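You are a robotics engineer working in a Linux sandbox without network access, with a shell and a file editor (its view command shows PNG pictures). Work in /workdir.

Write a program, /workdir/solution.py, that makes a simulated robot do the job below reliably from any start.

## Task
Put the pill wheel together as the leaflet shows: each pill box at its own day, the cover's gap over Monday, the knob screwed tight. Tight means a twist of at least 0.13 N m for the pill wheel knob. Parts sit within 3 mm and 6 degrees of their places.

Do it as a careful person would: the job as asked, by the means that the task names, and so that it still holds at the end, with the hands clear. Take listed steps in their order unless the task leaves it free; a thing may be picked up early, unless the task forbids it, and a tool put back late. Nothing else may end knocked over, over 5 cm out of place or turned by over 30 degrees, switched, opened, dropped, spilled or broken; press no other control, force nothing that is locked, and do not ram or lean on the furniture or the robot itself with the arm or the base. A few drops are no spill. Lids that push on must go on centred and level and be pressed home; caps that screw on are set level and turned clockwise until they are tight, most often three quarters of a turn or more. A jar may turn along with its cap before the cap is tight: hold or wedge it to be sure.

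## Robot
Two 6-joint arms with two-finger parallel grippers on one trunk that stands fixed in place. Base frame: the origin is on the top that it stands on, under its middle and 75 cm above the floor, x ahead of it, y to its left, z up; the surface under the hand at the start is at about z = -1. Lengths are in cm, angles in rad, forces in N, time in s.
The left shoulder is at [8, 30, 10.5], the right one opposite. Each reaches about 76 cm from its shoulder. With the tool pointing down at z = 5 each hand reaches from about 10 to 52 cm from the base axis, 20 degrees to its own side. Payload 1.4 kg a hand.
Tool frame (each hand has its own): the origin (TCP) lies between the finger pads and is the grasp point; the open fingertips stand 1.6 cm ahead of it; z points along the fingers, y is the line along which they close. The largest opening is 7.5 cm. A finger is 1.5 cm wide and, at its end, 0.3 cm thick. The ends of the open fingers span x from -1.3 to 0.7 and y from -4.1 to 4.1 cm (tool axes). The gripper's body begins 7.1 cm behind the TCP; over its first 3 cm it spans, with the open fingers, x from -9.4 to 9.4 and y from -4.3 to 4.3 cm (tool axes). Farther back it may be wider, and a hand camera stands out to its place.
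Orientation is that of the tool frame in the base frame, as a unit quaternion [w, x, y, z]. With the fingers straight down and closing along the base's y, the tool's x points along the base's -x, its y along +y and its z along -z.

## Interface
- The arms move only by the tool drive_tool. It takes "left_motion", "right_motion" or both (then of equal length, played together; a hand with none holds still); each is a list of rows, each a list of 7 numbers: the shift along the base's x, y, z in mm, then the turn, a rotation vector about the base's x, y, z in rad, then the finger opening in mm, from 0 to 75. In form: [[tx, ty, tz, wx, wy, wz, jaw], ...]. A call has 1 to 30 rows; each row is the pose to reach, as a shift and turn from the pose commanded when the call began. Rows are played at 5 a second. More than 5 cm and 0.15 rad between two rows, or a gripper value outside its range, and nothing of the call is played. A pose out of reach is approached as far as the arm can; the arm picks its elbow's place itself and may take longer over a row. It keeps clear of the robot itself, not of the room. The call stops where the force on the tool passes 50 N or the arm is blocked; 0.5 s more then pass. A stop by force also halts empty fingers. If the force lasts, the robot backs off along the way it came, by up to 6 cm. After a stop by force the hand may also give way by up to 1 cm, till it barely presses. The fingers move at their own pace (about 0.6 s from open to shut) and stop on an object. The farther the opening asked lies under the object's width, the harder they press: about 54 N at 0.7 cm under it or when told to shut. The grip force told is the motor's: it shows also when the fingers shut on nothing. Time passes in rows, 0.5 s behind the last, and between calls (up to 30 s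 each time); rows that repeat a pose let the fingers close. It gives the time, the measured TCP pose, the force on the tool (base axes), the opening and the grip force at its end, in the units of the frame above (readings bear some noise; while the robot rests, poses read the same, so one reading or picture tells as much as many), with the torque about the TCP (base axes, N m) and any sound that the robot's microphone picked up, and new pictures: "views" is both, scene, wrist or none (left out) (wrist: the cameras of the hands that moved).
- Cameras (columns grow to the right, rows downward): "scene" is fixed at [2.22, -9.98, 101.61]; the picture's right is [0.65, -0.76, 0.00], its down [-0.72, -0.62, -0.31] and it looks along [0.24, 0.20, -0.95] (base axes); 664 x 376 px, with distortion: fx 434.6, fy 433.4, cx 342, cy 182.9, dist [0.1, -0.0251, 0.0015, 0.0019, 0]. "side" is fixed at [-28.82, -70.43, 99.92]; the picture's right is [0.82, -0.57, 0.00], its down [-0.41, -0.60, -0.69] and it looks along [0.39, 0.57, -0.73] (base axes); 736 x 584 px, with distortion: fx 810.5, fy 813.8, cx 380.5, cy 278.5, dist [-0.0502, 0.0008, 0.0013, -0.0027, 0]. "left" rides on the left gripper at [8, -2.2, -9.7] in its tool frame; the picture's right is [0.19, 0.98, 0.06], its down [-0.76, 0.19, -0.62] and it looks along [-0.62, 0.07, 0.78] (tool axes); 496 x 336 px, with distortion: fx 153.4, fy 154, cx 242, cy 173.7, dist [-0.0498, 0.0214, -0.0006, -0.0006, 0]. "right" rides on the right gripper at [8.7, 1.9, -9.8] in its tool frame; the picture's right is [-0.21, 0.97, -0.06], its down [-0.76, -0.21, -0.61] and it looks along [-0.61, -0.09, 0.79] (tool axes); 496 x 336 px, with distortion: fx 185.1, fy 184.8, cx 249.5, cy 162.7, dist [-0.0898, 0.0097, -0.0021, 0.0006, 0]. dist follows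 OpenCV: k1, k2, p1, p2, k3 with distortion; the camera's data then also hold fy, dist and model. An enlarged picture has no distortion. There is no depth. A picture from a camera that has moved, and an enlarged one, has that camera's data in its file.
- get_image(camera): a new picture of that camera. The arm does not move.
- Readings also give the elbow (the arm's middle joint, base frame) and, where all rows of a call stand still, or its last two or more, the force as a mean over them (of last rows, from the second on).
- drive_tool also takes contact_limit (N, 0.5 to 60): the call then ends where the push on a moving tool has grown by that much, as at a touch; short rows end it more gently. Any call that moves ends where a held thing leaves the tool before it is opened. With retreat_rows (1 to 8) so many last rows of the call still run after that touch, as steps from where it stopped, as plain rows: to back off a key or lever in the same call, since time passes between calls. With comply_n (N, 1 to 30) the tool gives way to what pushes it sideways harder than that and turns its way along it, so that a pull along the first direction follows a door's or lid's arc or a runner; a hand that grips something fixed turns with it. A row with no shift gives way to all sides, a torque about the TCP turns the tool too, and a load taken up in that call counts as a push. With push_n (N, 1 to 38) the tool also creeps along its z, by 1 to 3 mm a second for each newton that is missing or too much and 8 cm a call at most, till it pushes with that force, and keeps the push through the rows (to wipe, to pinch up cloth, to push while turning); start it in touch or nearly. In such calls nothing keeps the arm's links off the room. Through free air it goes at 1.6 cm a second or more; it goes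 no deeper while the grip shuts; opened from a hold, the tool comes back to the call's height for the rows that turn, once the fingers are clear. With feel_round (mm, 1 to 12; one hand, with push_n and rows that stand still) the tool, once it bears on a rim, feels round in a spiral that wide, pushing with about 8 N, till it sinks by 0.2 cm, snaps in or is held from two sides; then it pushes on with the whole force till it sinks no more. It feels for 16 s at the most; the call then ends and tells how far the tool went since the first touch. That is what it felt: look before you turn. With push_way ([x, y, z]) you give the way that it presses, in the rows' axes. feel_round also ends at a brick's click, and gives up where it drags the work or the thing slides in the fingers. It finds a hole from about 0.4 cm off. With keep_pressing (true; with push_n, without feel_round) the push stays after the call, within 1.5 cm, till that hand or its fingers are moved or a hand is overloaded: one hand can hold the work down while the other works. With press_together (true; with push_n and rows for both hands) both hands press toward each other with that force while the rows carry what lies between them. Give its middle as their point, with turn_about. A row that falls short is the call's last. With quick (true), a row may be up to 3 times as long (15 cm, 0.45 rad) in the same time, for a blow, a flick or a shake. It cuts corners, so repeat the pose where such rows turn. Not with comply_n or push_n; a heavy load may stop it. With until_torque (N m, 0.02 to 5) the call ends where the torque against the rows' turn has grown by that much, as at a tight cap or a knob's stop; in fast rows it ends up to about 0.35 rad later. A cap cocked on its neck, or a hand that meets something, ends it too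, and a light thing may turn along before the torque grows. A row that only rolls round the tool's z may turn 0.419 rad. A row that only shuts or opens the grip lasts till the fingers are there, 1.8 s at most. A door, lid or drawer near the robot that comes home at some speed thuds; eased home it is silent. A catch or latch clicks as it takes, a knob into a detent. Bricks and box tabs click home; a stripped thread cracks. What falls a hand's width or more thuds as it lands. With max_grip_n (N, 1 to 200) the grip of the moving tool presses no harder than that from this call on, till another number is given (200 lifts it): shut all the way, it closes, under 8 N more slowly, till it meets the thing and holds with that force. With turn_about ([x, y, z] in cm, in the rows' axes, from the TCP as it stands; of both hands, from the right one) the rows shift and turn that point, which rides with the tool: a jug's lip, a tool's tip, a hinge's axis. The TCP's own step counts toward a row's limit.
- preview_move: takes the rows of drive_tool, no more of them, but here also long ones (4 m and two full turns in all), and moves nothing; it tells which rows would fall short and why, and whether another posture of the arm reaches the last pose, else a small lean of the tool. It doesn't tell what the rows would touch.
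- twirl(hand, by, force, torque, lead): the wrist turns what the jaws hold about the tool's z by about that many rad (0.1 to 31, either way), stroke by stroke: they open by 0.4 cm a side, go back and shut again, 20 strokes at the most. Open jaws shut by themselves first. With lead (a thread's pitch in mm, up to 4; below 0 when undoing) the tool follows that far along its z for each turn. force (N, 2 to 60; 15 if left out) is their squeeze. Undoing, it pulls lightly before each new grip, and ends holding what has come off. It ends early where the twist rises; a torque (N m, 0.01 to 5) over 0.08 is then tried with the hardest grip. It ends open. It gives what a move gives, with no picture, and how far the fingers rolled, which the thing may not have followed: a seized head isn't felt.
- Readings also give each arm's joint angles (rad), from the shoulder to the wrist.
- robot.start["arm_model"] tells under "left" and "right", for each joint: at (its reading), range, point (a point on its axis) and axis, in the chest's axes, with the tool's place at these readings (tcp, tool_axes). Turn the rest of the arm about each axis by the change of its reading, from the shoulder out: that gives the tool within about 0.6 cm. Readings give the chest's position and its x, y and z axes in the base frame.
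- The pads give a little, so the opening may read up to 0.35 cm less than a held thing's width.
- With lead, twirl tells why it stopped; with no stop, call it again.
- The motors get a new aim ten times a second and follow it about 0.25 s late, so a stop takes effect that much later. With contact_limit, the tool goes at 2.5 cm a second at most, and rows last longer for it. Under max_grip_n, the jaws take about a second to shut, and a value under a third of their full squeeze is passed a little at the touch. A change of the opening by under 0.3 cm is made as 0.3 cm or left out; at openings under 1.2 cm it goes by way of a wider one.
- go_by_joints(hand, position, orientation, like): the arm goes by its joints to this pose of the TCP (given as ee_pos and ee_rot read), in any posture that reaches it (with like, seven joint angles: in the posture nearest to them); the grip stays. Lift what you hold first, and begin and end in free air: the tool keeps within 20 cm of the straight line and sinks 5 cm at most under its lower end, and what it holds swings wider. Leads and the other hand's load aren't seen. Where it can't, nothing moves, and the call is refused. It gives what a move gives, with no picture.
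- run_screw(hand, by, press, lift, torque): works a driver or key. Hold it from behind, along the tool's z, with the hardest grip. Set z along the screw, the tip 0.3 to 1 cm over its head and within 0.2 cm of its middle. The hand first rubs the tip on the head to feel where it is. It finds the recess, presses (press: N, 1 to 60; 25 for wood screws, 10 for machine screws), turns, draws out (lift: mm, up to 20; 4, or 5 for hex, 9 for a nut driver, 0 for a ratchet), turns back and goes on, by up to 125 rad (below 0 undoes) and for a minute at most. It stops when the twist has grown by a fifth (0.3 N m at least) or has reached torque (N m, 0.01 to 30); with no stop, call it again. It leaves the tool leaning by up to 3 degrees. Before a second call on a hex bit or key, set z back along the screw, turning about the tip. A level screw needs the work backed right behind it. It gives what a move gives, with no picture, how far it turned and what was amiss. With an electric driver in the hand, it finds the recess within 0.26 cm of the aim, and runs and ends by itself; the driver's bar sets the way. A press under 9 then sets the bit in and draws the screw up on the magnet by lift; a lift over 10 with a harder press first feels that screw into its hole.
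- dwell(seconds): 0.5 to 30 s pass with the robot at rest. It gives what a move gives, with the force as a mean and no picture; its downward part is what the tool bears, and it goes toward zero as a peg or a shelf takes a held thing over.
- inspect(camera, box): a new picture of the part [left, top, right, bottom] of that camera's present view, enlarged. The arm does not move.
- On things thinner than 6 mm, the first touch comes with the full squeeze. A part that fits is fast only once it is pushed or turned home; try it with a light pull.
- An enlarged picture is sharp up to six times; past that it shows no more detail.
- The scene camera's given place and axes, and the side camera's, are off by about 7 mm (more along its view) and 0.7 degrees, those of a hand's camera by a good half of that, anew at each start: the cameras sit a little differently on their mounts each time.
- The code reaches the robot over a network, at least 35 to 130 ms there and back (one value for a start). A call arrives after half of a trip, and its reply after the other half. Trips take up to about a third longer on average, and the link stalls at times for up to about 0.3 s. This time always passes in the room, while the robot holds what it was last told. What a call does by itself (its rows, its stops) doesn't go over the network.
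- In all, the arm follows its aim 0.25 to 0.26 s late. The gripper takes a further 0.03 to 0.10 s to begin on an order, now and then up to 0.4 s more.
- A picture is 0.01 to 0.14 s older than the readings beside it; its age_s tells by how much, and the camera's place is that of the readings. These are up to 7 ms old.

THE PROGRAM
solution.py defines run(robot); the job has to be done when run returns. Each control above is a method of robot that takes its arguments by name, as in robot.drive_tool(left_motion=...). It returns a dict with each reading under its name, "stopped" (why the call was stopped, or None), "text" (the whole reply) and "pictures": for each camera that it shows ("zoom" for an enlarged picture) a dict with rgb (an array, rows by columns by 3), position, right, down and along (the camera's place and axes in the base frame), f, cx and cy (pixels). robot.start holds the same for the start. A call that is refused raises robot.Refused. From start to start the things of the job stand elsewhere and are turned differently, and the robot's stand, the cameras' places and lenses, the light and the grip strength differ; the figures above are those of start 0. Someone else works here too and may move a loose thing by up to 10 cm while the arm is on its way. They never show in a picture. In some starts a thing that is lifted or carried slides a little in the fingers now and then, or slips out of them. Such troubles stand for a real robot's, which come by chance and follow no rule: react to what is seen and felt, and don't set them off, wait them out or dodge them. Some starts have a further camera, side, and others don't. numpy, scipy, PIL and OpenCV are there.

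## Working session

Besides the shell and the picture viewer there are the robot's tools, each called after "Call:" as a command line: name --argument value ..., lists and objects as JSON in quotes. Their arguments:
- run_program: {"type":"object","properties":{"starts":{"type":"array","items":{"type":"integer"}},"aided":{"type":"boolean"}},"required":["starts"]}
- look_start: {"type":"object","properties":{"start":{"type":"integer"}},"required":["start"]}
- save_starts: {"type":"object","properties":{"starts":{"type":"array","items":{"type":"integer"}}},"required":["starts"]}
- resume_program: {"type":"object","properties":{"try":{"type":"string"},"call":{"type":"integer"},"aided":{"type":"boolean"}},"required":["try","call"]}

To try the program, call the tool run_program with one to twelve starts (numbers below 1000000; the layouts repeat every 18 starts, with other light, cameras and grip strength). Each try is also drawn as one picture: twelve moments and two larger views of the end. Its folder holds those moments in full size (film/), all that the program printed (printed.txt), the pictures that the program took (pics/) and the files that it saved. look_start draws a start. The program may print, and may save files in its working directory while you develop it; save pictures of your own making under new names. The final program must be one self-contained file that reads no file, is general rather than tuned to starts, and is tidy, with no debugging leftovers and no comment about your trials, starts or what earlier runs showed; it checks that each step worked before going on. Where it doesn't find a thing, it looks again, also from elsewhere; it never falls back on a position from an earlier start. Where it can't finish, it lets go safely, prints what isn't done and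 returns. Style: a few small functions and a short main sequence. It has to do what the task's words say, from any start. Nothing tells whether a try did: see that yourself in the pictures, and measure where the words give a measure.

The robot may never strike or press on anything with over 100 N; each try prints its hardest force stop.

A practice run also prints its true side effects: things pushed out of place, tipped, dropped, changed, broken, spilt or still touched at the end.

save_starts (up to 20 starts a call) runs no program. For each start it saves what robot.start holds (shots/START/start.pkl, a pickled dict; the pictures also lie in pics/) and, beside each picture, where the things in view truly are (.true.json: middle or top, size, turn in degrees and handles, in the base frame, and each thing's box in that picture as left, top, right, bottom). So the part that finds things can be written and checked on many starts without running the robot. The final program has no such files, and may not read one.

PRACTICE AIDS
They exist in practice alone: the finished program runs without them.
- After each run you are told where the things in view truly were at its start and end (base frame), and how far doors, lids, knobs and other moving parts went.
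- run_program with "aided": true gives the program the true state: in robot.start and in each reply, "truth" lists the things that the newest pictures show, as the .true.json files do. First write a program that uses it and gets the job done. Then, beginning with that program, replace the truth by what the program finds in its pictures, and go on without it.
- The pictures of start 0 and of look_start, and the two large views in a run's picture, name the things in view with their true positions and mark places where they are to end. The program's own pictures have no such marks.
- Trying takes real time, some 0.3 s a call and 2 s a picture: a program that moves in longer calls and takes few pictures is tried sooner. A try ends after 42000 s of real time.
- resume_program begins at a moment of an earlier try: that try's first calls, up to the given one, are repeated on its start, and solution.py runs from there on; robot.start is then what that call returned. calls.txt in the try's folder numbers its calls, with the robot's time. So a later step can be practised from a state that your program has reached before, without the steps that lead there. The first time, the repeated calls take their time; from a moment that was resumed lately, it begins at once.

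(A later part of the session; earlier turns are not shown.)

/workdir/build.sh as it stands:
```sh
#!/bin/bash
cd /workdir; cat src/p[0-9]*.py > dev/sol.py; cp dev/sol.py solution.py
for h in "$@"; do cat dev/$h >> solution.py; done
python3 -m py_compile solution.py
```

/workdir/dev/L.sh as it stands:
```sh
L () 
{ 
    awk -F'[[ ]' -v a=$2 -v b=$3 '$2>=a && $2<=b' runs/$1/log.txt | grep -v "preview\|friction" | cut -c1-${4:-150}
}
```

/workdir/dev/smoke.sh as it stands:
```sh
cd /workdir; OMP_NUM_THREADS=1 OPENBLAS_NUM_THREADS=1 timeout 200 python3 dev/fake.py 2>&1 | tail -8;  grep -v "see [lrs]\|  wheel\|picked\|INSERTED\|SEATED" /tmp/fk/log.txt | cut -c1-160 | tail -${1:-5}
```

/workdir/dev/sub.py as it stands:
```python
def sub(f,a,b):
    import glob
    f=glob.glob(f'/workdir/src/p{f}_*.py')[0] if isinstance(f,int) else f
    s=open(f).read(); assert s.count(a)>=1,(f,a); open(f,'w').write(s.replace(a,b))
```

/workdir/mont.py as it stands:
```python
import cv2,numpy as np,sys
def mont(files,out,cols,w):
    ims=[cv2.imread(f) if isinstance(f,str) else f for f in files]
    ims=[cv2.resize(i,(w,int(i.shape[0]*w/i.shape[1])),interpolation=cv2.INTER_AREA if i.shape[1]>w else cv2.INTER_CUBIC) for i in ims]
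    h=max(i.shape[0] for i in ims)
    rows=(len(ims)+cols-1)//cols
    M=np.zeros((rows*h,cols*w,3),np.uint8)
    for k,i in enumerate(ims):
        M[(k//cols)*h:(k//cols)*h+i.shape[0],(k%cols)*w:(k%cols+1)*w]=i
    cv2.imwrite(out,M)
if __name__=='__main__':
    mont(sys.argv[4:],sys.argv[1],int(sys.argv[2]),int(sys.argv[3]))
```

```bash
cd /workdir && . dev/L.sh; L 052_start365 298 392 170; ls runs/052_start365/fit | sed -n '1,400p' | awk -F. '$1+0>=320 && $1+0<=335' | tr '\n' ' '
```

```text
[298 497s] PLAN cover right from (39.8 -58.5 0.1) lean (0) w (4.3) to (35.8 -21.2 5.3) True
[300 506s]   NOT SEEN r cov 0.18
[302 506s]   see r cov 0.78 d (3.5 0.4 -3.7 -0.9 0.5 84.2) z (-0.37)
[302 506s] SURVEY wheel (35.8 -21.2) (141.2) dia (20.51) co(42.9 -66.7 84.2) kn(47.0 -32.7 -2.5)
[303 506s] PLAN cover right from (42.9 -66.7 0.1) lean (20) w (4.3) to (35.8 -21.2 5.3) True
[305 524s]   see r cov 0.74 d (8.3 -3.3 -1.0 -1.0 -0.2 0.5) z (-0.10)
[309 538s]   see r cov 0.72 d (-0.2 1.9 1.6 -0.1 -0.1 0.1) z (0.06)
[316 556s]   see r cov 0.64 d (-3.4 0.3 -0.8 -0.0 0.2 1.2) z (1.57)
[316 556s]   picked gap 4.24 grip 19.5 hold (1.5 -0.0 -1.7 -0.2 -0.1 -1.2)
[319 571s]   see r cov 0.55 d (-0.0 0.0 0.2 0.2 -0.1 0.3) seat (-0.7 2.7 43.4 0.8 -0.2 0.7)
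[320 571s]   wheel 0.78 d (-0.8 -1.0 1.5 -0.1 0.0 0.1) load (0.4 2.6 42.0 0.9 -0.2 0.6)
[322 581s]   see r cov 0.55 d (-0.0 0.0 0.0 0.0 -0.0 0.1) seat (1.1 0.8 38.2 0.2 -0.3 0.1)
[323 581s]   wheel 0.76 d (-0.1 0.0 -0.2 -0.3 -0.4 -0.1) load (1.2 -0.1 38.4 0.7 -0.3 0.2)
[325 590s]   wheel 0.50 d (0.2 -0.8 0.6 -0.1 -0.0 -0.1) load (1.1 -0.1 38.4 0.7 -0.3 0.2)
[329 597s]   wheel 0.50 d (-0.1 -0.2 -1.0 0.3 0.5 0.0) load (0.2 0.0 22.5 1.6 2.1 -0.0)
[329 597s] LOWER cov (8.7) (0.2 0.0 22.5 1.6 2.1 -0.0) aim (0.0 0.0) cam (2 9 7) L (19)
[329 597s] INSERTED cover 13
[331 599s]   NOT SEEN r cov 0.54
[331 599s] SETBACK see_part the cover is not where it should be share 0.54
[342 632s]   wheel 1.00 d (-1.7 -0.1 0.8 -0.1 0.5 -0.6)
[344 632s]   see s kno 0.76 d (0.1 -6.3 -8.4 -0.1 -0.1 -2.4) z (-0.84)
[344 632s] SURVEY wheel (35.8 -21.2) (141.0) dia (20.51) co(35.8 -21.2 51.4) kn(47.0 -32.7 -2.4)
[350 653s]   see r cov 0.75 d (1.9 -1.1 0.7 0.8 -0.6 -1.6) z (0.07)
[351 653s] PLAN cover right from (26.2 -0.1 0.2) lean (0) w (4.3) to (35.8 -21.2 5.4) True
[353 665s]   see r cov 0.95 d (-1.6 -0.7 -1.4 0.0 0.2 0.1) z (-0.06)
[356 671s]   see r cov 0.95 d (0.0 0.2 0.4 0.0 -0.0 -0.2) z (-0.02)
[363 684s]   see r cov 0.80 d (-0.1 0.1 0.2 -0.1 -0.0 0.5) z (1.01)
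[363 684s]   picked gap 4.2 grip 20.4 hold (-1.5 0.2 1.7 -0.1 0.2 -0.4)
[365 692s]   see r cov 0.68 d (-0.0 -0.1 0.2 0.2 0.1 0.4) seat (0.0 -1.7 43.6 -0.2 0.4 1.0)
[366 692s]   wheel 0.77 d (-1.4 -0.0 1.5 0.2 0.4 0.3) load (0.8 -2.1 42.2 -0.6 0.3 0.7)
[368 702s]   see r cov 0.68 d (-0.0 0.0 -0.0 -0.0 -0.0 -0.1) seat (0.7 -1.8 35.9 -0.5 0.4 -0.2)
[369 702s]   wheel 0.76 d (0.4 -0.1 -0.1 0.0 0.1 -0.1) load (0.5 -1.3 36.0 -0.6 0.3 -0.2)
[375 715s]   wheel 0.77 d (-1.3 0.8 -0.6 -0.1 0.2 0.3) load (0.1 -1.8 35.9 -0.6 0.5 -0.2)
[384 727s]   wheel 0.32 d (-0.3 0.3 -0.0 -0.3 -0.8 -0.0) load (-0.2 -0.7 19.1 2.4 3.2 -0.0)
[384 727s] LOWER cov (12.1) (-0.2 -0.7 19.1 2.4 3.2 -0.0) aim (0.0 0.0) cam (-1 7 10) L (18)
[384 727s] INSERTED cover 21
[386 730s]   see r cov 0.75 d (-0.1 0.0 -0.0 -0.1 -0.1 -0.2) seat (1.2 0.5 8.0 0.2 0.5 -0.0)
[387 730s]   wheel 0.80 d (0.6 1.1 1.0 0.2 -0.2 0.0) load (0.2 0.3 7.0 0.3 0.8 -0.0)
[391 738s]   wheel 0.84 d (-0.0 -1.3 -0.0 0.0 0.7 -0.1)
[392 738s]   see r cov 0.92 d (-0.6 0.2 -0.2 0.1 0.0 -0.1) seat (0.1 0.6 -0.2 -0.6 -0.2 -0.0)
[392 738s] SEATED cover (0.1 0.6 -0.2 -0.6 -0.2 -0.0)
320.jpg 322.jpg 323.jpg 325.jpg 329.jpg 331.jpg 
```

```bash
cd /workdir && d=runs/052_start365/fit; python3 mont.py v/a.jpg 2 600 $d/322.jpg $d/331.jpg; grep -h "see [lr] cov.*seat\|NOT SEEN [lr] cov" runs/04[89]*/log.txt runs/052*/log.txt | sed 's/.*\(see\|SEEN\) . cov \([0-9.]*\).*/\1 \2/' | sort | uniq -c | awk '{printf "%s:%s x%s  ", $2,$3,$1}'
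```

```text
SEEN:0.00 x3  SEEN:0.04 x2  SEEN:0.07 x1  SEEN:0.11 x3  SEEN:0.12 x1  SEEN:0.18 x1  SEEN:0.54 x1  see:0.55 x2  see:0.56 x2  see:0.61 x2  see:0.62 x1  see:0.63 x2  see:0.64 x4  see:0.65 x2  see:0.66 x2  see:0.68 x2  see:0.70 x1  see:0.71 x2  see:0.72 x3  see:0.73 x6  see:0.74 x5  see:0.75 x11  see:0.76 x6  see:0.77 x9  see:0.78 x6  see:0.79 x2  see:0.80 x8  see:0.81 x7  see:0.82 x6  see:0.83 x5  see:0.84 x13  see:0.85 x9  see:0.86 x4  see:0.87 x7  see:0.88 x8  see:0.89 x6  see:0.90 x12  see:0.91 x20  see:0.92 x14  see:0.93 x10  see:0.94 x10  see:0.95 x9  see:0.96 x11  see:0.97 x1  see:0.98 x1  
```

View /workdir/v/a.jpg

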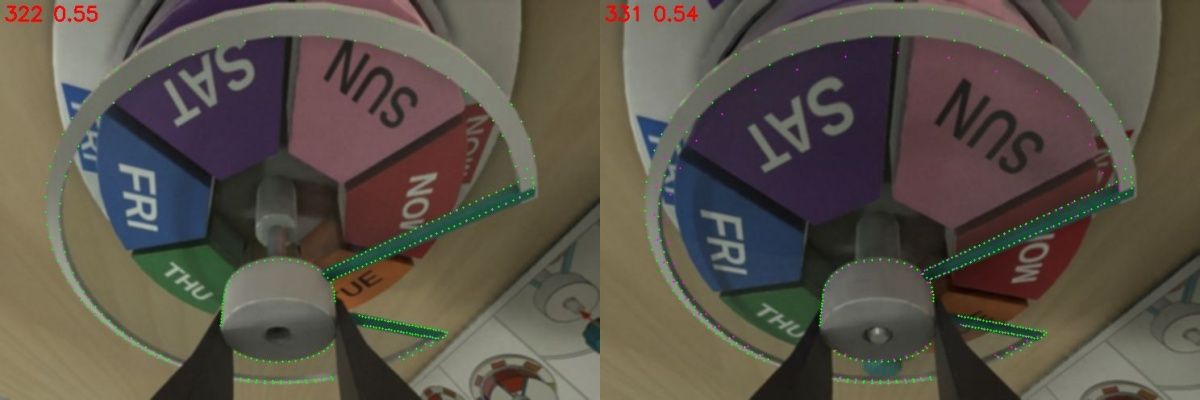

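```bash
cd /workdir && grep -h "NOT SEEN . cov" runs/0[345]*/log.txt | sed 's/.*SEEN \(.\) cov \([0-9.]*\).*/\1 \2/' | sort | uniq -c | awk '{printf "%s:%s x%s  ", $2,$3,$1}'; echo; echo held/other parts; grep -h "NOT SEEN [lr]" runs/04[5-9]*/log.txt runs/05*/log.txt | grep -v cov | sed 's/.*SEEN \(.\) \(...\) \([0-9.]*\).*/\3/' | sort | uniq -c | awk '{printf "%s x%s  ", $2,$1}'; echo; grep -h "SETBACK" runs/04[89]*/log.txt runs/052*/log.txt | cut -d']' -f2 | cut -c1-110
```

```text
l:0.00 x3  l:0.04 x3  l:0.07 x1  l:0.11 x3  l:0.12 x1  l:0.26 x1  l:0.27 x1  r:0.18 x1  r:0.54 x1  s:0.00 x1  s:0.03 x4  s:0.04 x2  s:0.05 x3  s:0.06 x6  s:0.07 x9  s:0.08 x4  s:0.09 x4  s:0.10 x5  s:0.11 x5  s:0.12 x1  s:0.16 x1  s:0.17 x3  s:0.18 x5  s:0.19 x3  s:0.22 x2  s:0.25 x2  s:0.26 x2  s:0.27 x3  s:0.28 x2  s:0.29 x1  s:0.30 x2  s:0.31 x1  
held/other parts
0.00 x19  0.01 x1  0.02 x1  0.03 x1  0.06 x1  0.07 x1  0.08 x3  0.09 x1  0.10 x1  0.11 x1  0.15 x1  0.18 x1  0.20 x2  0.21 x1  0.23 x2  0.24 x1  0.26 x2  0.27 x3  0.28 x5  0.30 x2  0.31 x2  0.32 x3  0.33 x4  0.34 x6  0.35 x4  0.36 x6  0.37 x6  0.38 x6  0.39 x3  0.40 x6  0.41 x3  0.43 x1  0.44 x1  0.45 x3  0.46 x7  0.47 x4  0.48 x1  0.49 x6  0.51 x4  0.52 x1  0.53 x4  0.54 x2  0.55 x4  0.56 x2  0.58 x1  0.59 x1  0.66 x2  0.68 x1  
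 SETBACK see_wheel the wheel is not where it was share 0.19
 SETBACK see_wheel the wheel is not where it was share 0.23
 SETBACK see_wheel the wheel is not where it was share 0.17
 SETBACK see_wheel the wheel is not where it was share 0.13
 SETBACK see_wheel the wheel is not where it was share 0.15
 SETBACK plan the Tuesday box is nowhere in sight share 0.06
 SETBACK set_down the right arm was stopped: stopped in row 6 (right hand): the held thing left the tool; the 
 SETBACK insert the Friday box does not go into its seat share 0.83
 SETBACK see_wheel the wheel is not where it was share 0.37
 SETBACK see_wheel the wheel is not where it was share 0.10
 SETBACK see_wheel the wheel is not where it was share 0.14
 SETBACK lower the Thursday box has slid in the fingers share 0.98
 SETBACK see_wheel the wheel is not where it was share 0.37
 SETBACK see_wheel the wheel is not where it was share 0.15
 SETBACK see_wheel the wheel is not where it was share 0.16
 SETBACK set_down the left arm was stopped: stopped in row 1 (left hand): the held thing left the tool; the co
 SETBACK see_wheel the wheel is not where it was share 0.36
 SETBACK see_wheel the wheel is not where it was share 0.09
 SETBACK see_wheel the wheel is not where it was share 0.27
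 SETBACK pick the right arm was stopped: right hand out of reach, approached as far as the arm can share 0.82
 SETBACK insert the Sunday box does not go into its seat share 0.90
 SETBACK see_wheel the wheel is not where it was share 0.27
 SETBACK see_wheel the wheel is not where it was share 0.11
 SETBACK see_wheel the wheel is not where it was share 0.44
 SETBACK see_wheel the wheel is not where it was share 0.40
 SETBACK see_wheel the wheel is not where it was share 0.13
 SETBACK see_wheel the wheel is not where it was share 0.35
 SETBACK see_wheel the wheel is not where it was share 0.28
 SETBACK see_wheel the wheel is not where it was share 0.41
 SETBACK see_wheel the wheel is not where it was share 0.18
 SETBACK see_wheel the wheel is not where it was share 0.39
 SETBACK see_wheel the wheel is not where it was share 0.36
 SETBACK lower the Wednesday box has slid in the fingers share 0.96
 SETBACK insert the Wednesday box has slid in the fingers share 0.77
 SETBACK install the left arm was stopped: left hand out of reach, approached as far as the arm can share 0.92
 SETBACK see_wheel the wheel is not where it was share 0.25
 SETBACK see_wheel the wheel is not where it was share 0.26
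 SETBACK see_wheel the wheel is not where it was share 0.18
 SETBACK see_wheel the wheel is not where it was share 0.13
 SETBACK see_wheel the wheel is not where it was share 0.16
 SETBACK see_wheel the wheel is not where it was share 0.37
 SETBACK lower the Wednesday box has slid in the fingers share 0.94
 SETBACK see_wheel the wheel is not where it was share 0.36
 SETBACK see_wheel the wheel is not where it was share 0.17
 SETBACK insert the Friday box does not go into its seat share 0.85
 SETBACK see_wheel the wheel is not where it was share 0.36
 SETBACK see_wheel the wheel is not where it was share 0.37
 SETBACK see_wheel the wheel is not where it was share 0.32
 SETBACK see_wheel the wheel is not where it was share 0.07
 SETBACK see_wheel the wheel is not where it was share 0.09
 SETBACK lower the Thursday box has slid in the fingers share 0.79
 SETBACK see_wheel the wheel is not where it was share 0.26
 SETBACK see_wheel the wheel is not where it was share 0.28
 SETBACK see_wheel the wheel is not where it was share 0.12
 SETBACK see_wheel the wheel is not where it was share 0.17
 SETBACK see_wheel the wheel is not where it was share 0.33
 SETBACK see_wheel the wheel is not where it was share 0.52
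 SETBACK see_wheel the wheel is not where it was share 0.26
 SETBACK see_wheel the wheel is not where it was share 0.39
 SETBACK lower the Saturday box has slid in the fingers share 0.94
 SETBACK see_part the cover is not where it should be share 0.54
 SETBACK insert the left arm was stopped: stopped in row 5 (left hand): the held thing left the tool; the comm
 SETBACK see_part the Saturday box is not where it should be share 0.44
 SETBACK see_wheel the wheel is not where it was share 0.20
 SETBACK see_wheel the wheel is not where it was share 0.22
 SETBACK see_wheel the wheel is not where it was share 0.10
 SETBACK see_wheel the wheel is not where it was share 0.12
 SETBACK see_wheel the wheel is not where it was share 0.21
 SETBACK see_wheel the wheel is not where it was share 0.21
 SETBACK plan the Sunday box is nowhere in sight share 0.00
 SETBACK insert the right arm was stopped: stopped in row 5 (right hand): the held thing left the tool; the co
```

```bash
cd /workdir && PYTHONPATH=dev:$PYTHONPATH python3 - <<'E'
from sub import sub
sub(4,'''    swing, step = {"box": (swing, 0.12), "cover": (np.pi, 0.06), "knob": (0.32, 0.16)}[part.kind]
''','''    swing, step, least = {"box": (swing, 0.12, 0.68 if part.fallen else 0.55),
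                          "cover": (np.pi, 0.06, 0.45), "knob": (0.32, 0.16, 0.55)}[part.kind]
''')
sub(4,'''    if share < (0.68 if part.fallen else 0.55):
        return 0''','''    if share < least:
        return 0''')
E
./build.sh dbg.py; bash dev/smoke.sh 2>&1 | tail -5; ./build.sh; tail -5 solution.py; wc -l solution.py; grep -n -B3 -A1 "^# -----" solution.py | cut -c1-70; md5sum solution.py; rm -rf /tmp/src_053; cp -r src /tmp/src_053
```

```text
[394 476s] STROKE gap 3.3783241166572124 False (0.07 0.07 0.07) False
[410 497s] STROKE gap 3.3783241166572124 True (0.07 0.07 0.07 0.07 0.07 0.07 0.07 0.07 0.07) False
[426 518s] STROKE gap 3.3783241166572124 True (0.07 0.07 0.07 0.07 0.07 0.07 0.07 0.07 0.50) True
[433 533s] MISPLACED [] (0.0 0.0 0.0 0.0 0.0 0.0)
[435 539s] END real 87
            persist(bench, unload)
            persist(bench, free_hands)
            print("Not done:", ", ".join(list(steps)[done:]))
            return
    print("The pill wheel is put together.")
1460 solution.py
34-    """A step did not work out; it may after a fresh look."""
35-
36-
37:# ---------------------------------------------------------------- 
38-
--
141-        return FALLEN[self.side] if self.fallen else SHAPES[self.k
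142-
143-
144:# ----------------------------------------------------------------
145-
--
385-            break
386-    return max(fits, key=lambda entry: entry[1])
387-
388:# ----------------------------------------------------------------
389-
--
588-        return np.concatenate(points, 1)
589-
590-
591:# ----------------------------------------------------------------
592-
--
718-    travel(bench, arm, arm.solve(goal[None])[0][0])
719-
720-
721:# ----------------------------------------------------------------
722-
--
863-    bench.calibrated = True
864-
865-
866:# ----------------------------------------------------------------
867-
--
1052-            if not bench.missing():
1053-                return
1054-
1055:# ---------------------------------------------------------------
1056-
--
1171-    return places[np.argmin(price)]
1172-
1173-
1174:# ---------------------------------------------------------------
1175-
--
1399-        raise Setback("the cover has turned along with the knob")
1400-
1401-
1402:# ---------------------------------------------------------------
1403-
26b89eeec8a59e8315d9f1647d51b7e9  solution.py
```

```bash
cd /workdir && sed -i '1i\\' src/p3_arm.py src/p6_plan.py && ./build.sh && grep -n -B3 "^# -----" solution.py | cut -c1-60 | sed -n '11,15p;31,35p'; md5sum solution.py; rm -rf /tmp/src_053; cp -r src /tmp/src_053; cp solution.py /tmp/solution_053.py
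```

```text
386-    return max(fits, key=lambda entry: entry[1])
387-
388-
389:# ------------------------------------------------------
--
1054-                return
1055-
1056-
1057:# -----------------------------------------------------
--
bd02e24f71103873dfb0b0e9baef02ba  solution.py
```

Call:
run_program --starts '[380,381,382,383,384,385,386,387,388,389,390,391]'

```text
start 380: the program ran to its end; ended at 1242 s after 747 calls; force stops 0; side effects: none; picture: runs/053_start380/film.png
truly, at the start (base frame, cm): pill wheel base middle [35.7, -12.1, 3.4], turned -79.0 degrees; monday pill box middle [40.1, 26.0, 1.1], turned 50.0 degrees; tuesday pill box middle [44.2, -33.5, 1.1], turned 83.0 degrees; wednesday pill box middle [37.8, 5.0, 1.1], turned -178.0 degrees; thursday pill box middle [32.8, -28.9, 1.1], turned 132.0 degrees; friday pill box middle [20.7, 14.7, 1.1], turned -138.0 degrees; saturday pill box middle [43.5, 14.3, 1.1], turned 170.0 degrees; sunday pill box middle [22.3, -30.2, 1.1], turned -161.0 degrees; pill wheel cover middle [21.7, -42.8, 0.3], turned 26.0 degrees; pill wheel knob middle [17.0, -0.7, 0.6], turned -145.0 degrees; pill wheel leaflet middle [62.0, -21.1, 13.2], turned -88.0 degrees; coaster middle [66.6, 33.9, -0.2], turned 150.0 degrees; medicine box middle [67.2, -53.7, 0.6], turned -81.0 degrees
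truly, at the end (base frame, cm): pill wheel base middle [35.4, -11.4, 3.4], turned -84.0 degrees; monday pill box middle [30.7, -11.9, 2.9], turned -174.0 degrees; tuesday pill box middle [32.1, -8.0, 2.9], turned 135.0 degrees; wednesday pill box middle [35.9, -6.6, 2.9], turned 83.0 degrees; thursday pill box middle [39.4, -8.9, 2.9], turned 32.0 degrees; friday pill box middle [39.9, -12.9, 2.9], turned -20.0 degrees; saturday pill box middle [37.0, -15.9, 2.9], turned -71.0 degrees; sunday pill box middle [32.9, -15.4, 2.9], turned -122.0 degrees; pill wheel cover middle [35.8, -11.3, 5.4], turned -174.0 degrees; pill wheel knob middle [35.4, -11.4, 7.3], turned 79.0 degrees
The pill wheel is put together.

start 381: the program ran to its end; ended at 1398 s after 793 calls; force stops 0; side effects: none; picture: runs/053_start381/film.png
truly, at the start (base frame, cm): 
truly, at the end (base frame, cm): pill wheel base middle [30.7, -8.5, 3.7], turned -94.0 degrees; monday pill box middle [26.0, -8.2, 3.2], turned 176.0 degrees; tuesday pill box middle [28.0, -4.7, 3.2], turned 126.0 degrees; wednesday pill box middle [32.1, -4.0, 3.2], turned 73.0 degrees; thursday pill box middle [35.1, -6.8, 3.2], turned 22.0 degrees; friday pill box middle [34.8, -10.8, 3.2], turned -29.0 degrees; saturday pill box middle [31.4, -13.2, 3.2], turned -81.0 degrees; sunday pill box middle [27.6, -12.0, 3.2], turned -132.0 degrees; pill wheel cover middle [31.1, -8.5, 5.7], turned 177.0 degrees; pill wheel knob middle [30.7, -8.5, 7.6], turned -109.0 degrees
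The pill wheel is put together.

start 382: the program ran to its end; ended at 1183 s after 713 calls; force stops 0; side effects: none; picture: runs/053_start382/film.png
truly, at the start (base frame, cm): pill wheel base middle [34.5, -10.3, 3.4], turned -111.0 degrees; monday pill box middle [23.8, -27.0, 1.1], turned 9.0 degrees; tuesday pill box middle [36.5, -29.5, 1.1], turned -41.0 degrees; wednesday pill box middle [26.6, 8.7, 1.1], turned 88.0 degrees; thursday pill box middle [12.7, 19.8, 1.1], turned -147.0 degrees; friday pill box middle [41.8, -38.8, 1.1], turned 90.0 degrees; saturday pill box middle [36.2, 6.7, 1.1], turned -2.0 degrees; sunday pill box middle [27.7, 17.3, 1.1], turned 129.0 degrees; pill wheel cover middle [22.3, -43.5, 0.3], turned 55.0 degrees; pill wheel knob middle [37.7, 14.6, 0.5], turned 167.0 degrees; pill wheel leaflet middle [62.0, -20.6, 13.0], turned -91.0 degrees; coaster middle [63.7, 32.9, -0.3], turned -98.0 degrees; medicine box middle [67.4, -54.1, 0.6], turned -48.0 degrees; medicine box middle [58.6, -66.3, 0.6], turned -137.0 degrees
truly, at the end (base frame, cm): pill wheel base middle [34.5, -10.0, 3.4], turned -111.0 degrees; monday pill box middle [29.9, -8.2, 2.9], turned 160.0 degrees; tuesday pill box middle [33.0, -5.4, 2.9], turned 107.0 degrees; wednesday pill box middle [37.2, -6.0, 2.9], turned 56.0 degrees; thursday pill box middle [39.3, -9.7, 2.9], turned 5.0 degrees; friday pill box middle [37.8, -13.6, 2.9], turned -47.0 degrees; saturday pill box middle [33.7, -14.9, 2.9], turned -99.0 degrees; sunday pill box middle [30.3, -12.5, 2.9], turned -150.0 degrees; pill wheel cover middle [34.8, -10.1, 5.5], turned 159.0 degrees; pill wheel knob middle [34.5, -10.0, 7.4], turned 55.0 degrees
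The pill wheel is put together.

start 383: the program ran to its end; ended at 1195 s after 722 calls; force stops 0; side effects: none; picture: runs/053_start383/film.png
truly, at the start (base frame, cm): pill wheel base middle [36.9, -20.7, 4.2], turned 142.0 degrees; monday pill box middle [18.0, 14.6, 1.7], turned -16.0 degrees; tuesday pill box middle [12.1, -13.8, 1.7], turned 42.0 degrees; wednesday pill box middle [25.6, -2.8, 1.7], turned -137.0 degrees; thursday pill box middle [55.1, -21.2, 1.7], turned -21.0 degrees; friday pill box middle [12.2, 1.7, 1.7], turned -42.0 degrees; saturday pill box middle [23.5, -11.0, 1.7], turned 174.0 degrees; sunday pill box middle [33.9, -42.5, 1.7], turned 47.0 degrees; pill wheel cover middle [41.5, -58.3, 0.8], turned 87.0 degrees; pill wheel knob middle [48.3, -32.1, 1.1], turned -114.0 degrees; coaster middle [35.1, 30.6, 0.1], turned 5.0 degrees; pill wheel leaflet middle [65.9, -11.8, 12.2], turned -50.0 degrees; medicine box middle [82.1, -36.6, 1.0], turned -23.0 degrees
truly, at the end (base frame, cm): pill wheel base middle [36.8, -20.4, 4.2], turned 142.0 degrees; monday pill box middle [40.2, -16.2, 3.6], turned 52.0 degrees; tuesday pill box middle [42.2, -20.4, 3.6], turned 0.0 degrees; wednesday pill box middle [40.2, -24.5, 3.6], turned -52.0 degrees; thursday pill box middle [35.6, -25.6, 3.6], turned -103.0 degrees; friday pill box middle [32.0, -22.8, 3.6], turned -155.0 degrees; saturday pill box middle [31.9, -18.1, 3.6], turned 155.0 degrees; sunday pill box middle [35.6, -15.2, 3.6], turned 103.0 degrees; pill wheel cover middle [36.6, -20.7, 6.5], turned 51.0 degrees; pill wheel knob middle [36.8, -20.4, 8.6], turned 165.0 degrees; coaster middle [35.1, 30.6, 0.1], turned 5.0 degrees
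The pill wheel is put together.

start 384: the program ran to its end; ended at 1189 s after 727 calls; force stops 0; side effects: none; picture: runs/053_start384/film.png
truly, at the start (base frame, cm): pill wheel base middle [34.4, 25.5, 3.8], turned 9.0 degrees; monday pill box middle [44.8, 42.8, 1.5], turned 32.0 degrees; tuesday pill box middle [25.8, 52.0, 1.5], turned -171.0 degrees; wednesday pill box middle [34.6, -8.7, 1.5], turned 91.0 degrees; thursday pill box middle [36.0, 68.7, 1.5], turned -69.0 degrees; friday pill box middle [48.0, 16.1, 1.5], turned 130.0 degrees; saturday pill box middle [34.5, 2.1, 1.5], turned -20.0 degrees; sunday pill box middle [25.8, 41.4, 1.5], turned -154.0 degrees; pill wheel cover middle [16.0, 0.4, 0.7], turned -2.0 degrees; pill wheel knob middle [52.6, 54.1, 0.9], turned -94.0 degrees; medicine box middle [67.6, -24.1, 1.1], turned -127.0 degrees; pill wheel leaflet middle [66.7, 13.3, 13.5], turned -91.0 degrees; medicine box middle [67.2, -37.7, 1.2], turned -109.0 degrees
truly, at the end (base frame, cm): pill wheel base middle [34.3, 25.8, 3.8], turned 9.0 degrees; monday pill box middle [35.0, 21.2, 3.2], turned -81.0 degrees; tuesday pill box middle [31.1, 22.3, 3.2], turned -133.0 degrees; wednesday pill box middle [29.6, 26.1, 3.2], turned 176.0 degrees; thursday pill box middle [31.6, 29.7, 3.2], turned 125.0 degrees; friday pill box middle [35.7, 30.3, 3.2], turned 73.0 degrees; saturday pill box middle [38.7, 27.6, 3.2], turned 22.0 degrees; sunday pill box middle [38.4, 23.4, 3.2], turned -29.0 degrees; pill wheel cover middle [34.2, 26.1, 5.7], turned -81.0 degrees; pill wheel knob middle [34.3, 25.8, 7.6], turned 13.0 degrees
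The pill wheel is put together.

start 385: the program ran to its end; ended at 1258 s after 770 calls; force stops 0; side effects: none; picture: runs/053_start385/film.png
truly, at the start (base frame, cm): pill wheel base middle [30.3, -0.3, 3.1], turned 168.0 degrees; monday pill box middle [37.5, 18.7, 0.8], turned 149.0 degrees; tuesday pill box middle [37.4, 32.0, 0.8], turned -155.0 degrees; wednesday pill box middle [47.8, -25.0, 0.8], turned 96.0 degrees; thursday pill box middle [24.1, 24.8, 0.8], turned 180.0 degrees; friday pill box middle [44.7, -16.7, 0.8], turned 174.0 degrees; saturday pill box middle [27.1, 14.3, 0.8], turned -176.0 degrees; sunday pill box middle [14.5, -11.1, 0.8], turned -165.0 degrees; pill wheel cover middle [25.9, -33.7, 0.0], turned 20.0 degrees; pill wheel knob middle [16.2, 34.9, 0.2], turned -141.0 degrees; pill wheel leaflet middle [56.7, 14.3, 11.5], turned -73.0 degrees; medicine box middle [65.0, -37.9, 0.3], turned -50.0 degrees; coaster middle [62.9, 45.9, -0.6], turned -52.0 degrees; medicine box middle [65.2, -51.3, 0.4], turned -150.0 degrees
truly, at the end (base frame, cm): pill wheel base middle [30.0, 0.4, 3.1], turned 166.0 degrees; monday pill box middle [31.2, 5.0, 2.5], turned 77.0 degrees; tuesday pill box middle [34.3, 2.4, 2.5], turned 25.0 degrees; wednesday pill box middle [34.3, -1.7, 2.5], turned -27.0 degrees; thursday pill box middle [31.0, -4.3, 2.5], turned -78.0 degrees; friday pill box middle [26.9, -3.4, 2.5], turned -129.0 degrees; saturday pill box middle [25.2, 0.5, 2.5], turned 179.0 degrees; sunday pill box middle [27.1, 4.2, 2.5], turned 128.0 degrees; pill wheel cover middle [29.9, 0.0, 5.1], turned 77.0 degrees; pill wheel knob middle [30.0, 0.4, 7.0], turned -86.0 degrees
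Looking again: the right arm was stopped: stopped in row 6 (right hand): the held thing left the tool; the commanded pose is now the measured one.
The pill wheel is put together.

start 386: the program ran to its end; ended at 1296 s after 794 calls; force stops 0; side effects: none; picture: runs/053_start386/film.png
truly, at the start (base frame, cm): pill wheel base middle [30.9, -11.6, 3.6], turned -170.0 degrees; monday pill box middle [9.0, 9.9, 1.4], turned 9.0 degrees; tuesday pill box middle [38.8, 28.6, 1.4], turned -141.0 degrees; wednesday pill box middle [16.5, -26.2, 1.4], turned 166.0 degrees; thursday pill box middle [24.0, -28.5, 1.4], turned 138.0 degrees; friday pill box middle [41.1, -36.3, 1.4], turned 117.0 degrees; saturday pill box middle [29.1, 3.4, 1.4], turned -179.0 degrees; sunday pill box middle [25.2, 14.0, 1.4], turned -145.0 degrees; pill wheel cover middle [13.7, -46.8, 0.6], turned 43.0 degrees; pill wheel knob middle [17.6, 6.2, 0.8], turned 130.0 degrees; pill wheel leaflet middle [55.8, -13.5, 12.7], turned -95.0 degrees; coaster middle [59.6, 41.3, 0.0], turned -35.0 degrees; medicine box middle [62.0, -51.3, 1.1], turned -55.0 degrees; medicine box middle [60.1, -67.5, 1.0], turned -62.0 degrees
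truly, at the end (base frame, cm): pill wheel base middle [30.4, -10.7, 3.6], turned -175.0 degrees; monday pill box middle [30.1, -6.0, 3.1], turned 95.0 degrees; tuesday pill box middle [33.8, -7.4, 3.1], turned 44.0 degrees; wednesday pill box middle [35.1, -11.3, 3.1], turned -8.0 degrees; thursday pill box middle [32.9, -14.8, 3.1], turned -59.0 degrees; friday pill box middle [28.8, -15.2, 3.1], turned -111.0 degrees; saturday pill box middle [26.0, -12.2, 3.1], turned -161.0 degrees; sunday pill box middle [26.5, -8.1, 3.1], turned 147.0 degrees; pill wheel cover middle [30.5, -11.1, 5.6], turned 96.0 degrees; pill wheel knob middle [30.4, -10.7, 7.5], turned 13.0 degrees
The pill wheel is put together.

start 387: the program ran to its end; ended at 1546 s after 845 calls; force stops 0; side effects: none; picture: runs/053_start387/film.png
truly, at the start (base frame, cm): pill wheel base middle [37.5, -11.9, 3.3], turned -83.0 degrees; monday pill box middle [34.3, 0.1, 1.1], turned 172.0 degrees; tuesday pill box middle [33.9, 15.5, 1.1], turned -74.0 degrees; wednesday pill box middle [38.0, -27.6, 1.1], turned 142.0 degrees; thursday pill box middle [26.4, -31.3, 1.1], turned 89.0 degrees; friday pill box middle [39.9, -44.6, 1.1], turned -75.0 degrees; saturday pill box middle [41.9, 5.4, 1.1], turned -10.0 degrees; sunday pill box middle [19.9, -1.7, 1.1], turned 88.0 degrees; pill wheel cover middle [21.4, -47.3, 0.3], turned 54.0 degrees; pill wheel knob middle [27.8, 15.1, 0.5], turned 131.0 degrees; coaster middle [62.5, 27.3, -0.3], turned -71.0 degrees; pill wheel leaflet middle [60.3, -8.6, 12.7], turned -97.0 degrees; medicine box middle [61.7, -55.9, 0.7], turned -102.0 degrees
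truly, at the end (base frame, cm): pill wheel base middle [37.2, -11.4, 3.3], turned -84.0 degrees; monday pill box middle [32.6, -12.0, 2.7], turned -174.0 degrees; tuesday pill box middle [33.9, -8.1, 2.7], turned 135.0 degrees; wednesday pill box middle [37.8, -6.8, 2.7], turned 84.0 degrees; thursday pill box middle [41.2, -9.0, 2.7], turned 33.0 degrees; friday pill box middle [41.6, -13.0, 2.7], turned -19.0 degrees; saturday pill box middle [38.7, -15.8, 2.7], turned -71.0 degrees; sunday pill box middle [34.7, -15.4, 2.7], turned -122.0 degrees; pill wheel cover middle [37.6, -11.4, 5.2], turned -173.0 degrees; pill wheel knob middle [37.2, -11.4, 7.1], turned -75.0 degrees
Looking again: the Monday box is not where it should be.
The pill wheel is put together.

start 388: the program ran to its end; ended at 1243 s after 719 calls; force stops 0; side effects: none; picture: runs/053_start388/film.png
truly, at the start (base frame, cm): pill wheel base middle [30.0, -3.8, 3.2], turned -104.0 degrees; monday pill box middle [11.8, 13.9, 0.9], turned 152.0 degrees; tuesday pill box middle [40.9, -33.6, 0.9], turned 85.0 degrees; wednesday pill box middle [36.3, 33.5, 0.9], turned -38.0 degrees; thursday pill box middle [15.2, -22.3, 0.9], turned 1.0 degrees; friday pill box middle [36.2, -19.7, 0.9], turned 55.0 degrees; saturday pill box middle [37.3, 12.3, 0.9], turned 141.0 degrees; sunday pill box middle [22.1, 15.6, 0.9], turned -175.0 degrees; pill wheel cover middle [21.7, -39.0, 0.1], turned 35.0 degrees; pill wheel knob middle [37.7, 23.4, 0.4], turned 55.0 degrees; medicine box middle [58.2, -45.8, 0.5], turned -105.0 degrees; coaster middle [62.2, 42.3, -0.4], turned 54.0 degrees; pill wheel leaflet middle [59.8, -6.2, 12.7], turned -88.0 degrees; medicine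 box middle [63.2, -62.0, 0.6], turned -142.0 degrees
truly, at the end (base frame, cm): pill wheel base middle [29.7, -3.5, 3.2], turned -104.0 degrees; monday pill box middle [25.1, -2.3, 2.7], turned 166.0 degrees; tuesday pill box middle [27.8, 0.8, 2.7], turned 114.0 degrees; wednesday pill box middle [31.9, 0.7, 2.7], turned 63.0 degrees; thursday pill box middle [34.4, -2.6, 2.7], turned 11.0 degrees; friday pill box middle [33.4, -6.5, 2.7], turned -40.0 degrees; saturday pill box middle [29.6, -8.2, 2.7], turned -92.0 degrees; sunday pill box middle [25.9, -6.3, 2.7], turned -143.0 degrees; pill wheel cover middle [30.1, -3.6, 5.2], turned 166.0 degrees; pill wheel knob middle [29.7, -3.5, 7.1], turned 148.0 degrees
The pill wheel is put together.

start 389: the program ran to its end; ended at 1165 s after 704 calls; force stops 0; side effects: none; picture: runs/053_start389/film.png
truly, at the start (base frame, cm): pill wheel base middle [39.5, -14.0, 3.8], turned -21.0 degrees; monday pill box middle [31.6, 7.3, 1.6], turned -7.0 degrees; tuesday pill box middle [19.4, -15.5, 1.6], turned 13.0 degrees; wednesday pill box middle [63.5, -31.3, 1.6], turned -178.0 degrees; thursday pill box middle [13.6, 0.1, 1.6], turned 94.0 degrees; friday pill box middle [5.7, 12.6, 1.6], turned -56.0 degrees; saturday pill box middle [30.4, -2.6, 1.6], turned -146.0 degrees; sunday pill box middle [27.6, -36.2, 1.6], turned 92.0 degrees; pill wheel cover middle [41.0, -55.7, 0.8], turned 88.0 degrees; pill wheel knob middle [47.9, -37.6, 1.0], turned 153.0 degrees; coaster middle [34.7, 31.0, 0.2], turned -64.0 degrees; pill wheel leaflet middle [62.5, -1.8, 14.0], turned -50.0 degrees
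truly, at the end (base frame, cm): pill wheel base middle [39.5, -13.5, 3.8], turned -22.0 degrees; monday pill box middle [37.7, -17.9, 3.3], turned -113.0 degrees; tuesday pill box middle [35.0, -14.9, 3.3], turned -164.0 degrees; wednesday pill box middle [35.6, -10.8, 3.3], turned 145.0 degrees; thursday pill box middle [39.3, -8.8, 3.3], turned 93.0 degrees; friday pill box middle [43.1, -10.4, 3.3], turned 42.0 degrees; saturday pill box middle [44.2, -14.2, 3.3], turned -10.0 degrees; sunday pill box middle [41.8, -17.7, 3.3], turned -61.0 degrees; pill wheel cover middle [39.7, -13.2, 5.8], turned -113.0 degrees; pill wheel knob middle [39.5, -13.5, 7.7], turned 65.0 degrees; coaster middle [34.7, 31.0, 0.2], turned -64.0 degrees
Looking again: the left arm was stopped: left hand out of reach, approached as far as the arm can.
The pill wheel is put together.

start 390: the program ran to its end; ended at 1331 s after 795 calls; force stops 0; side effects: none; picture: runs/053_start390/film.png
truly, at the start (base frame, cm): pill wheel base middle [34.5, -0.1, 3.0], turned -160.0 degrees; monday pill box middle [17.9, 16.8, 0.7], turned -169.0 degrees; tuesday pill box middle [37.8, 13.7, 0.7], turned 82.0 degrees; wednesday pill box middle [46.3, 23.1, 0.7], turned 81.0 degrees; thursday pill box middle [28.1, 16.5, 0.7], turned 148.0 degrees; friday pill box middle [45.0, -32.3, 0.7], turned 110.0 degrees; saturday pill box middle [21.5, 34.5, 0.7], turned 16.0 degrees; sunday pill box middle [17.4, -19.7, 0.7], turned 42.0 degrees; pill wheel cover middle [26.5, -36.5, -0.1], turned 61.0 degrees; pill wheel knob middle [25.4, -18.4, 0.2], turned 128.0 degrees; pill wheel leaflet middle [58.3, -5.4, 13.4], turned -83.0 degrees; medicine box middle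 [67.4, -37.1, 0.3], turned -135.0 degrees; coaster middle [61.1, 54.1, -0.6], turned -12.0 degrees; medicine box middle [72.1, -52.4, 0.4], turned -145.0 degrees
truly, at the end (base frame, cm): pill wheel base middle [34.6, 0.0, 3.0], turned -161.0 degrees; monday pill box middle [33.1, 4.5, 2.4], turned 109.0 degrees; tuesday pill box middle [37.2, 4.1, 2.4], turned 57.0 degrees; wednesday pill box middle [39.3, 0.6, 2.4], turned 7.0 degrees; thursday pill box middle [38.0, -3.3, 2.4], turned -45.0 degrees; friday pill box middle [34.1, -4.7, 2.4], turned -96.0 degrees; saturday pill box middle [30.6, -2.5, 2.4], turned -148.0 degrees; sunday pill box middle [30.2, 1.6, 2.4], turned 161.0 degrees; pill wheel cover middle [34.8, -0.3, 5.0], turned 109.0 degrees; pill wheel knob middle [34.6, 0.0, 6.9], turned 41.0 degrees
The pill wheel is put together.

start 391: the program ran to its end; ended at 1265 s after 744 calls; force stops 0; side effects: none; picture: runs/053_start391/film.png
truly, at the start (base frame, cm): pill wheel base middle [31.0, -8.1, 3.3], turned -84.0 degrees; monday pill box middle [37.3, 23.6, 0.9], turned 141.0 degrees; tuesday pill box middle [46.7, -32.7, 0.9], turned -70.0 degrees; wednesday pill box middle [33.5, 13.6, 0.9], turned 144.0 degrees; thursday pill box middle [26.3, -28.4, 0.9], turned -15.0 degrees; friday pill box middle [28.9, 21.8, 0.9], turned -175.0 degrees; saturday pill box middle [31.6, 38.9, 0.9], turned 85.0 degrees; sunday pill box middle [15.5, -0.5, 0.9], turned -138.0 degrees; pill wheel cover middle [27.5, -43.3, 0.0], turned 56.0 degrees; pill wheel knob middle [35.0, -21.5, 0.3], turned 167.0 degrees; coaster middle [58.8, 36.3, -0.6], turned -119.0 degrees; medicine box middle [63.0, -45.2, 0.4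], turned -100.0 degrees; pill wheel leaflet middle [55.7, 2.4, 13.2], turned -93.0 degrees; medicine box middle [64.3, -62.1, 0.4], turned -108.0 degrees
truly, at the end (base frame, cm): pill wheel base middle [30.9, -8.0, 3.3], turned -84.0 degrees; monday pill box middle [25.8, -8.4, 2.7], turned -175.0 degrees; tuesday pill box middle [27.3, -4.3, 2.7], turned 134.0 degrees; wednesday pill box middle [31.5, -2.9, 2.7], turned 82.0 degrees; thursday pill box middle [35.3, -5.4, 2.7], turned 31.0 degrees; friday pill box middle [35.7, -9.8, 2.7], turned -20.0 degrees; saturday pill box middle [32.5, -12.8, 2.7], turned -72.0 degrees; sunday pill box middle [28.1, -12.3, 2.7], turned -124.0 degrees; pill wheel cover middle [31.2, -8.0, 5.4], turned -175.0 degrees; pill wheel knob middle [30.9, -8.0, 7.5], turned -169.0 degrees
The pill wheel is put together.
```

```bash
cd /workdir && ls runs/053_start385 runs/053_start385/film | head -30; grep -n -i "left the tool\|thud\|crack" runs/053_start*/calls.txt | cut -c1-220 | head
```

```text
runs/053_start385:
calls.txt
film
film.png
pics
printed.txt
solution.py

runs/053_start385/film:
00_0s.png
01_38s.png
02_95s.png
03_135s.png
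04_193s.png
05_281s.png
06_434s.png
07_602s.png
08_749s.png
09_876s.png
10_1079s.png
11_1258s.png
```

View /workdir/runs/053_start385/film.png

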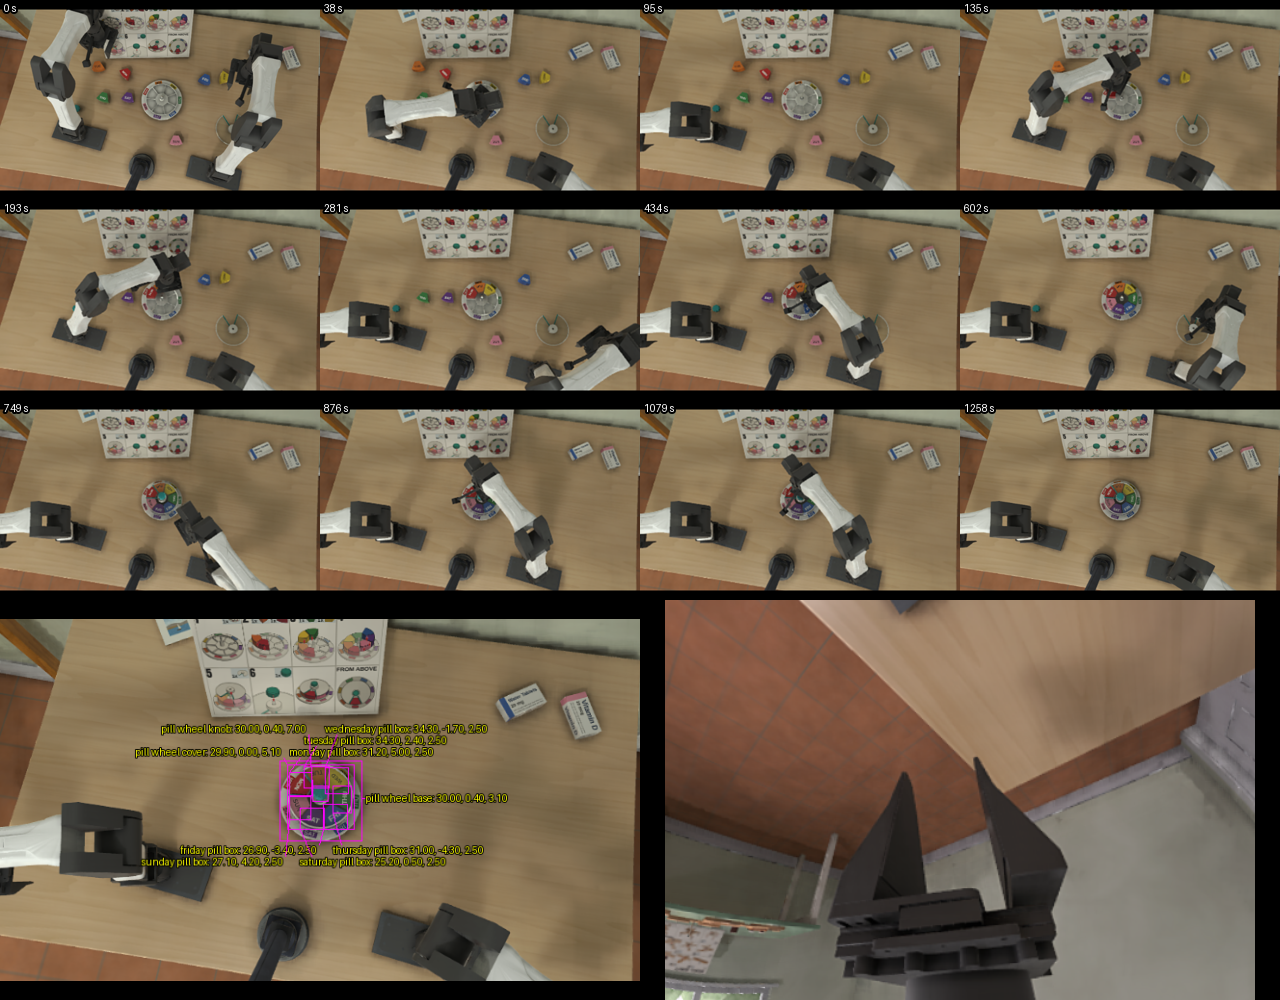

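```bash
cd /workdir && tail -22 runs/053_start385/calls.txt | cut -c1-200; python3 mont.py v/a.jpg 4 400 $(for d in runs/053_start*; do ls $d/film/11_*; done)
```

```text
749 1213.6 s inspect
750 1213.8 s inspect
751 1215.3 s drive_tool
752 1217.8 s drive_tool
753 1219.2 s drive_tool
754 1220.6 s drive_tool
755 1222.0 s drive_tool
756 1223.4 s drive_tool
757 1224.8 s drive_tool
758 1226.2 s drive_tool
759 1227.6 s drive_tool
760 1228.8 s drive_tool
761 1230.4 s drive_tool
762 1232.8 s drive_tool
763 1238.4 s drive_tool
764 1239.2 s drive_tool
765 1244.6 s drive_tool
766 1247.0 s drive_tool
767 1247.1 s inspect
768 1247.4 s inspect
769 1255.2 s drive_tool
770 1257.8 s drive_tool
```

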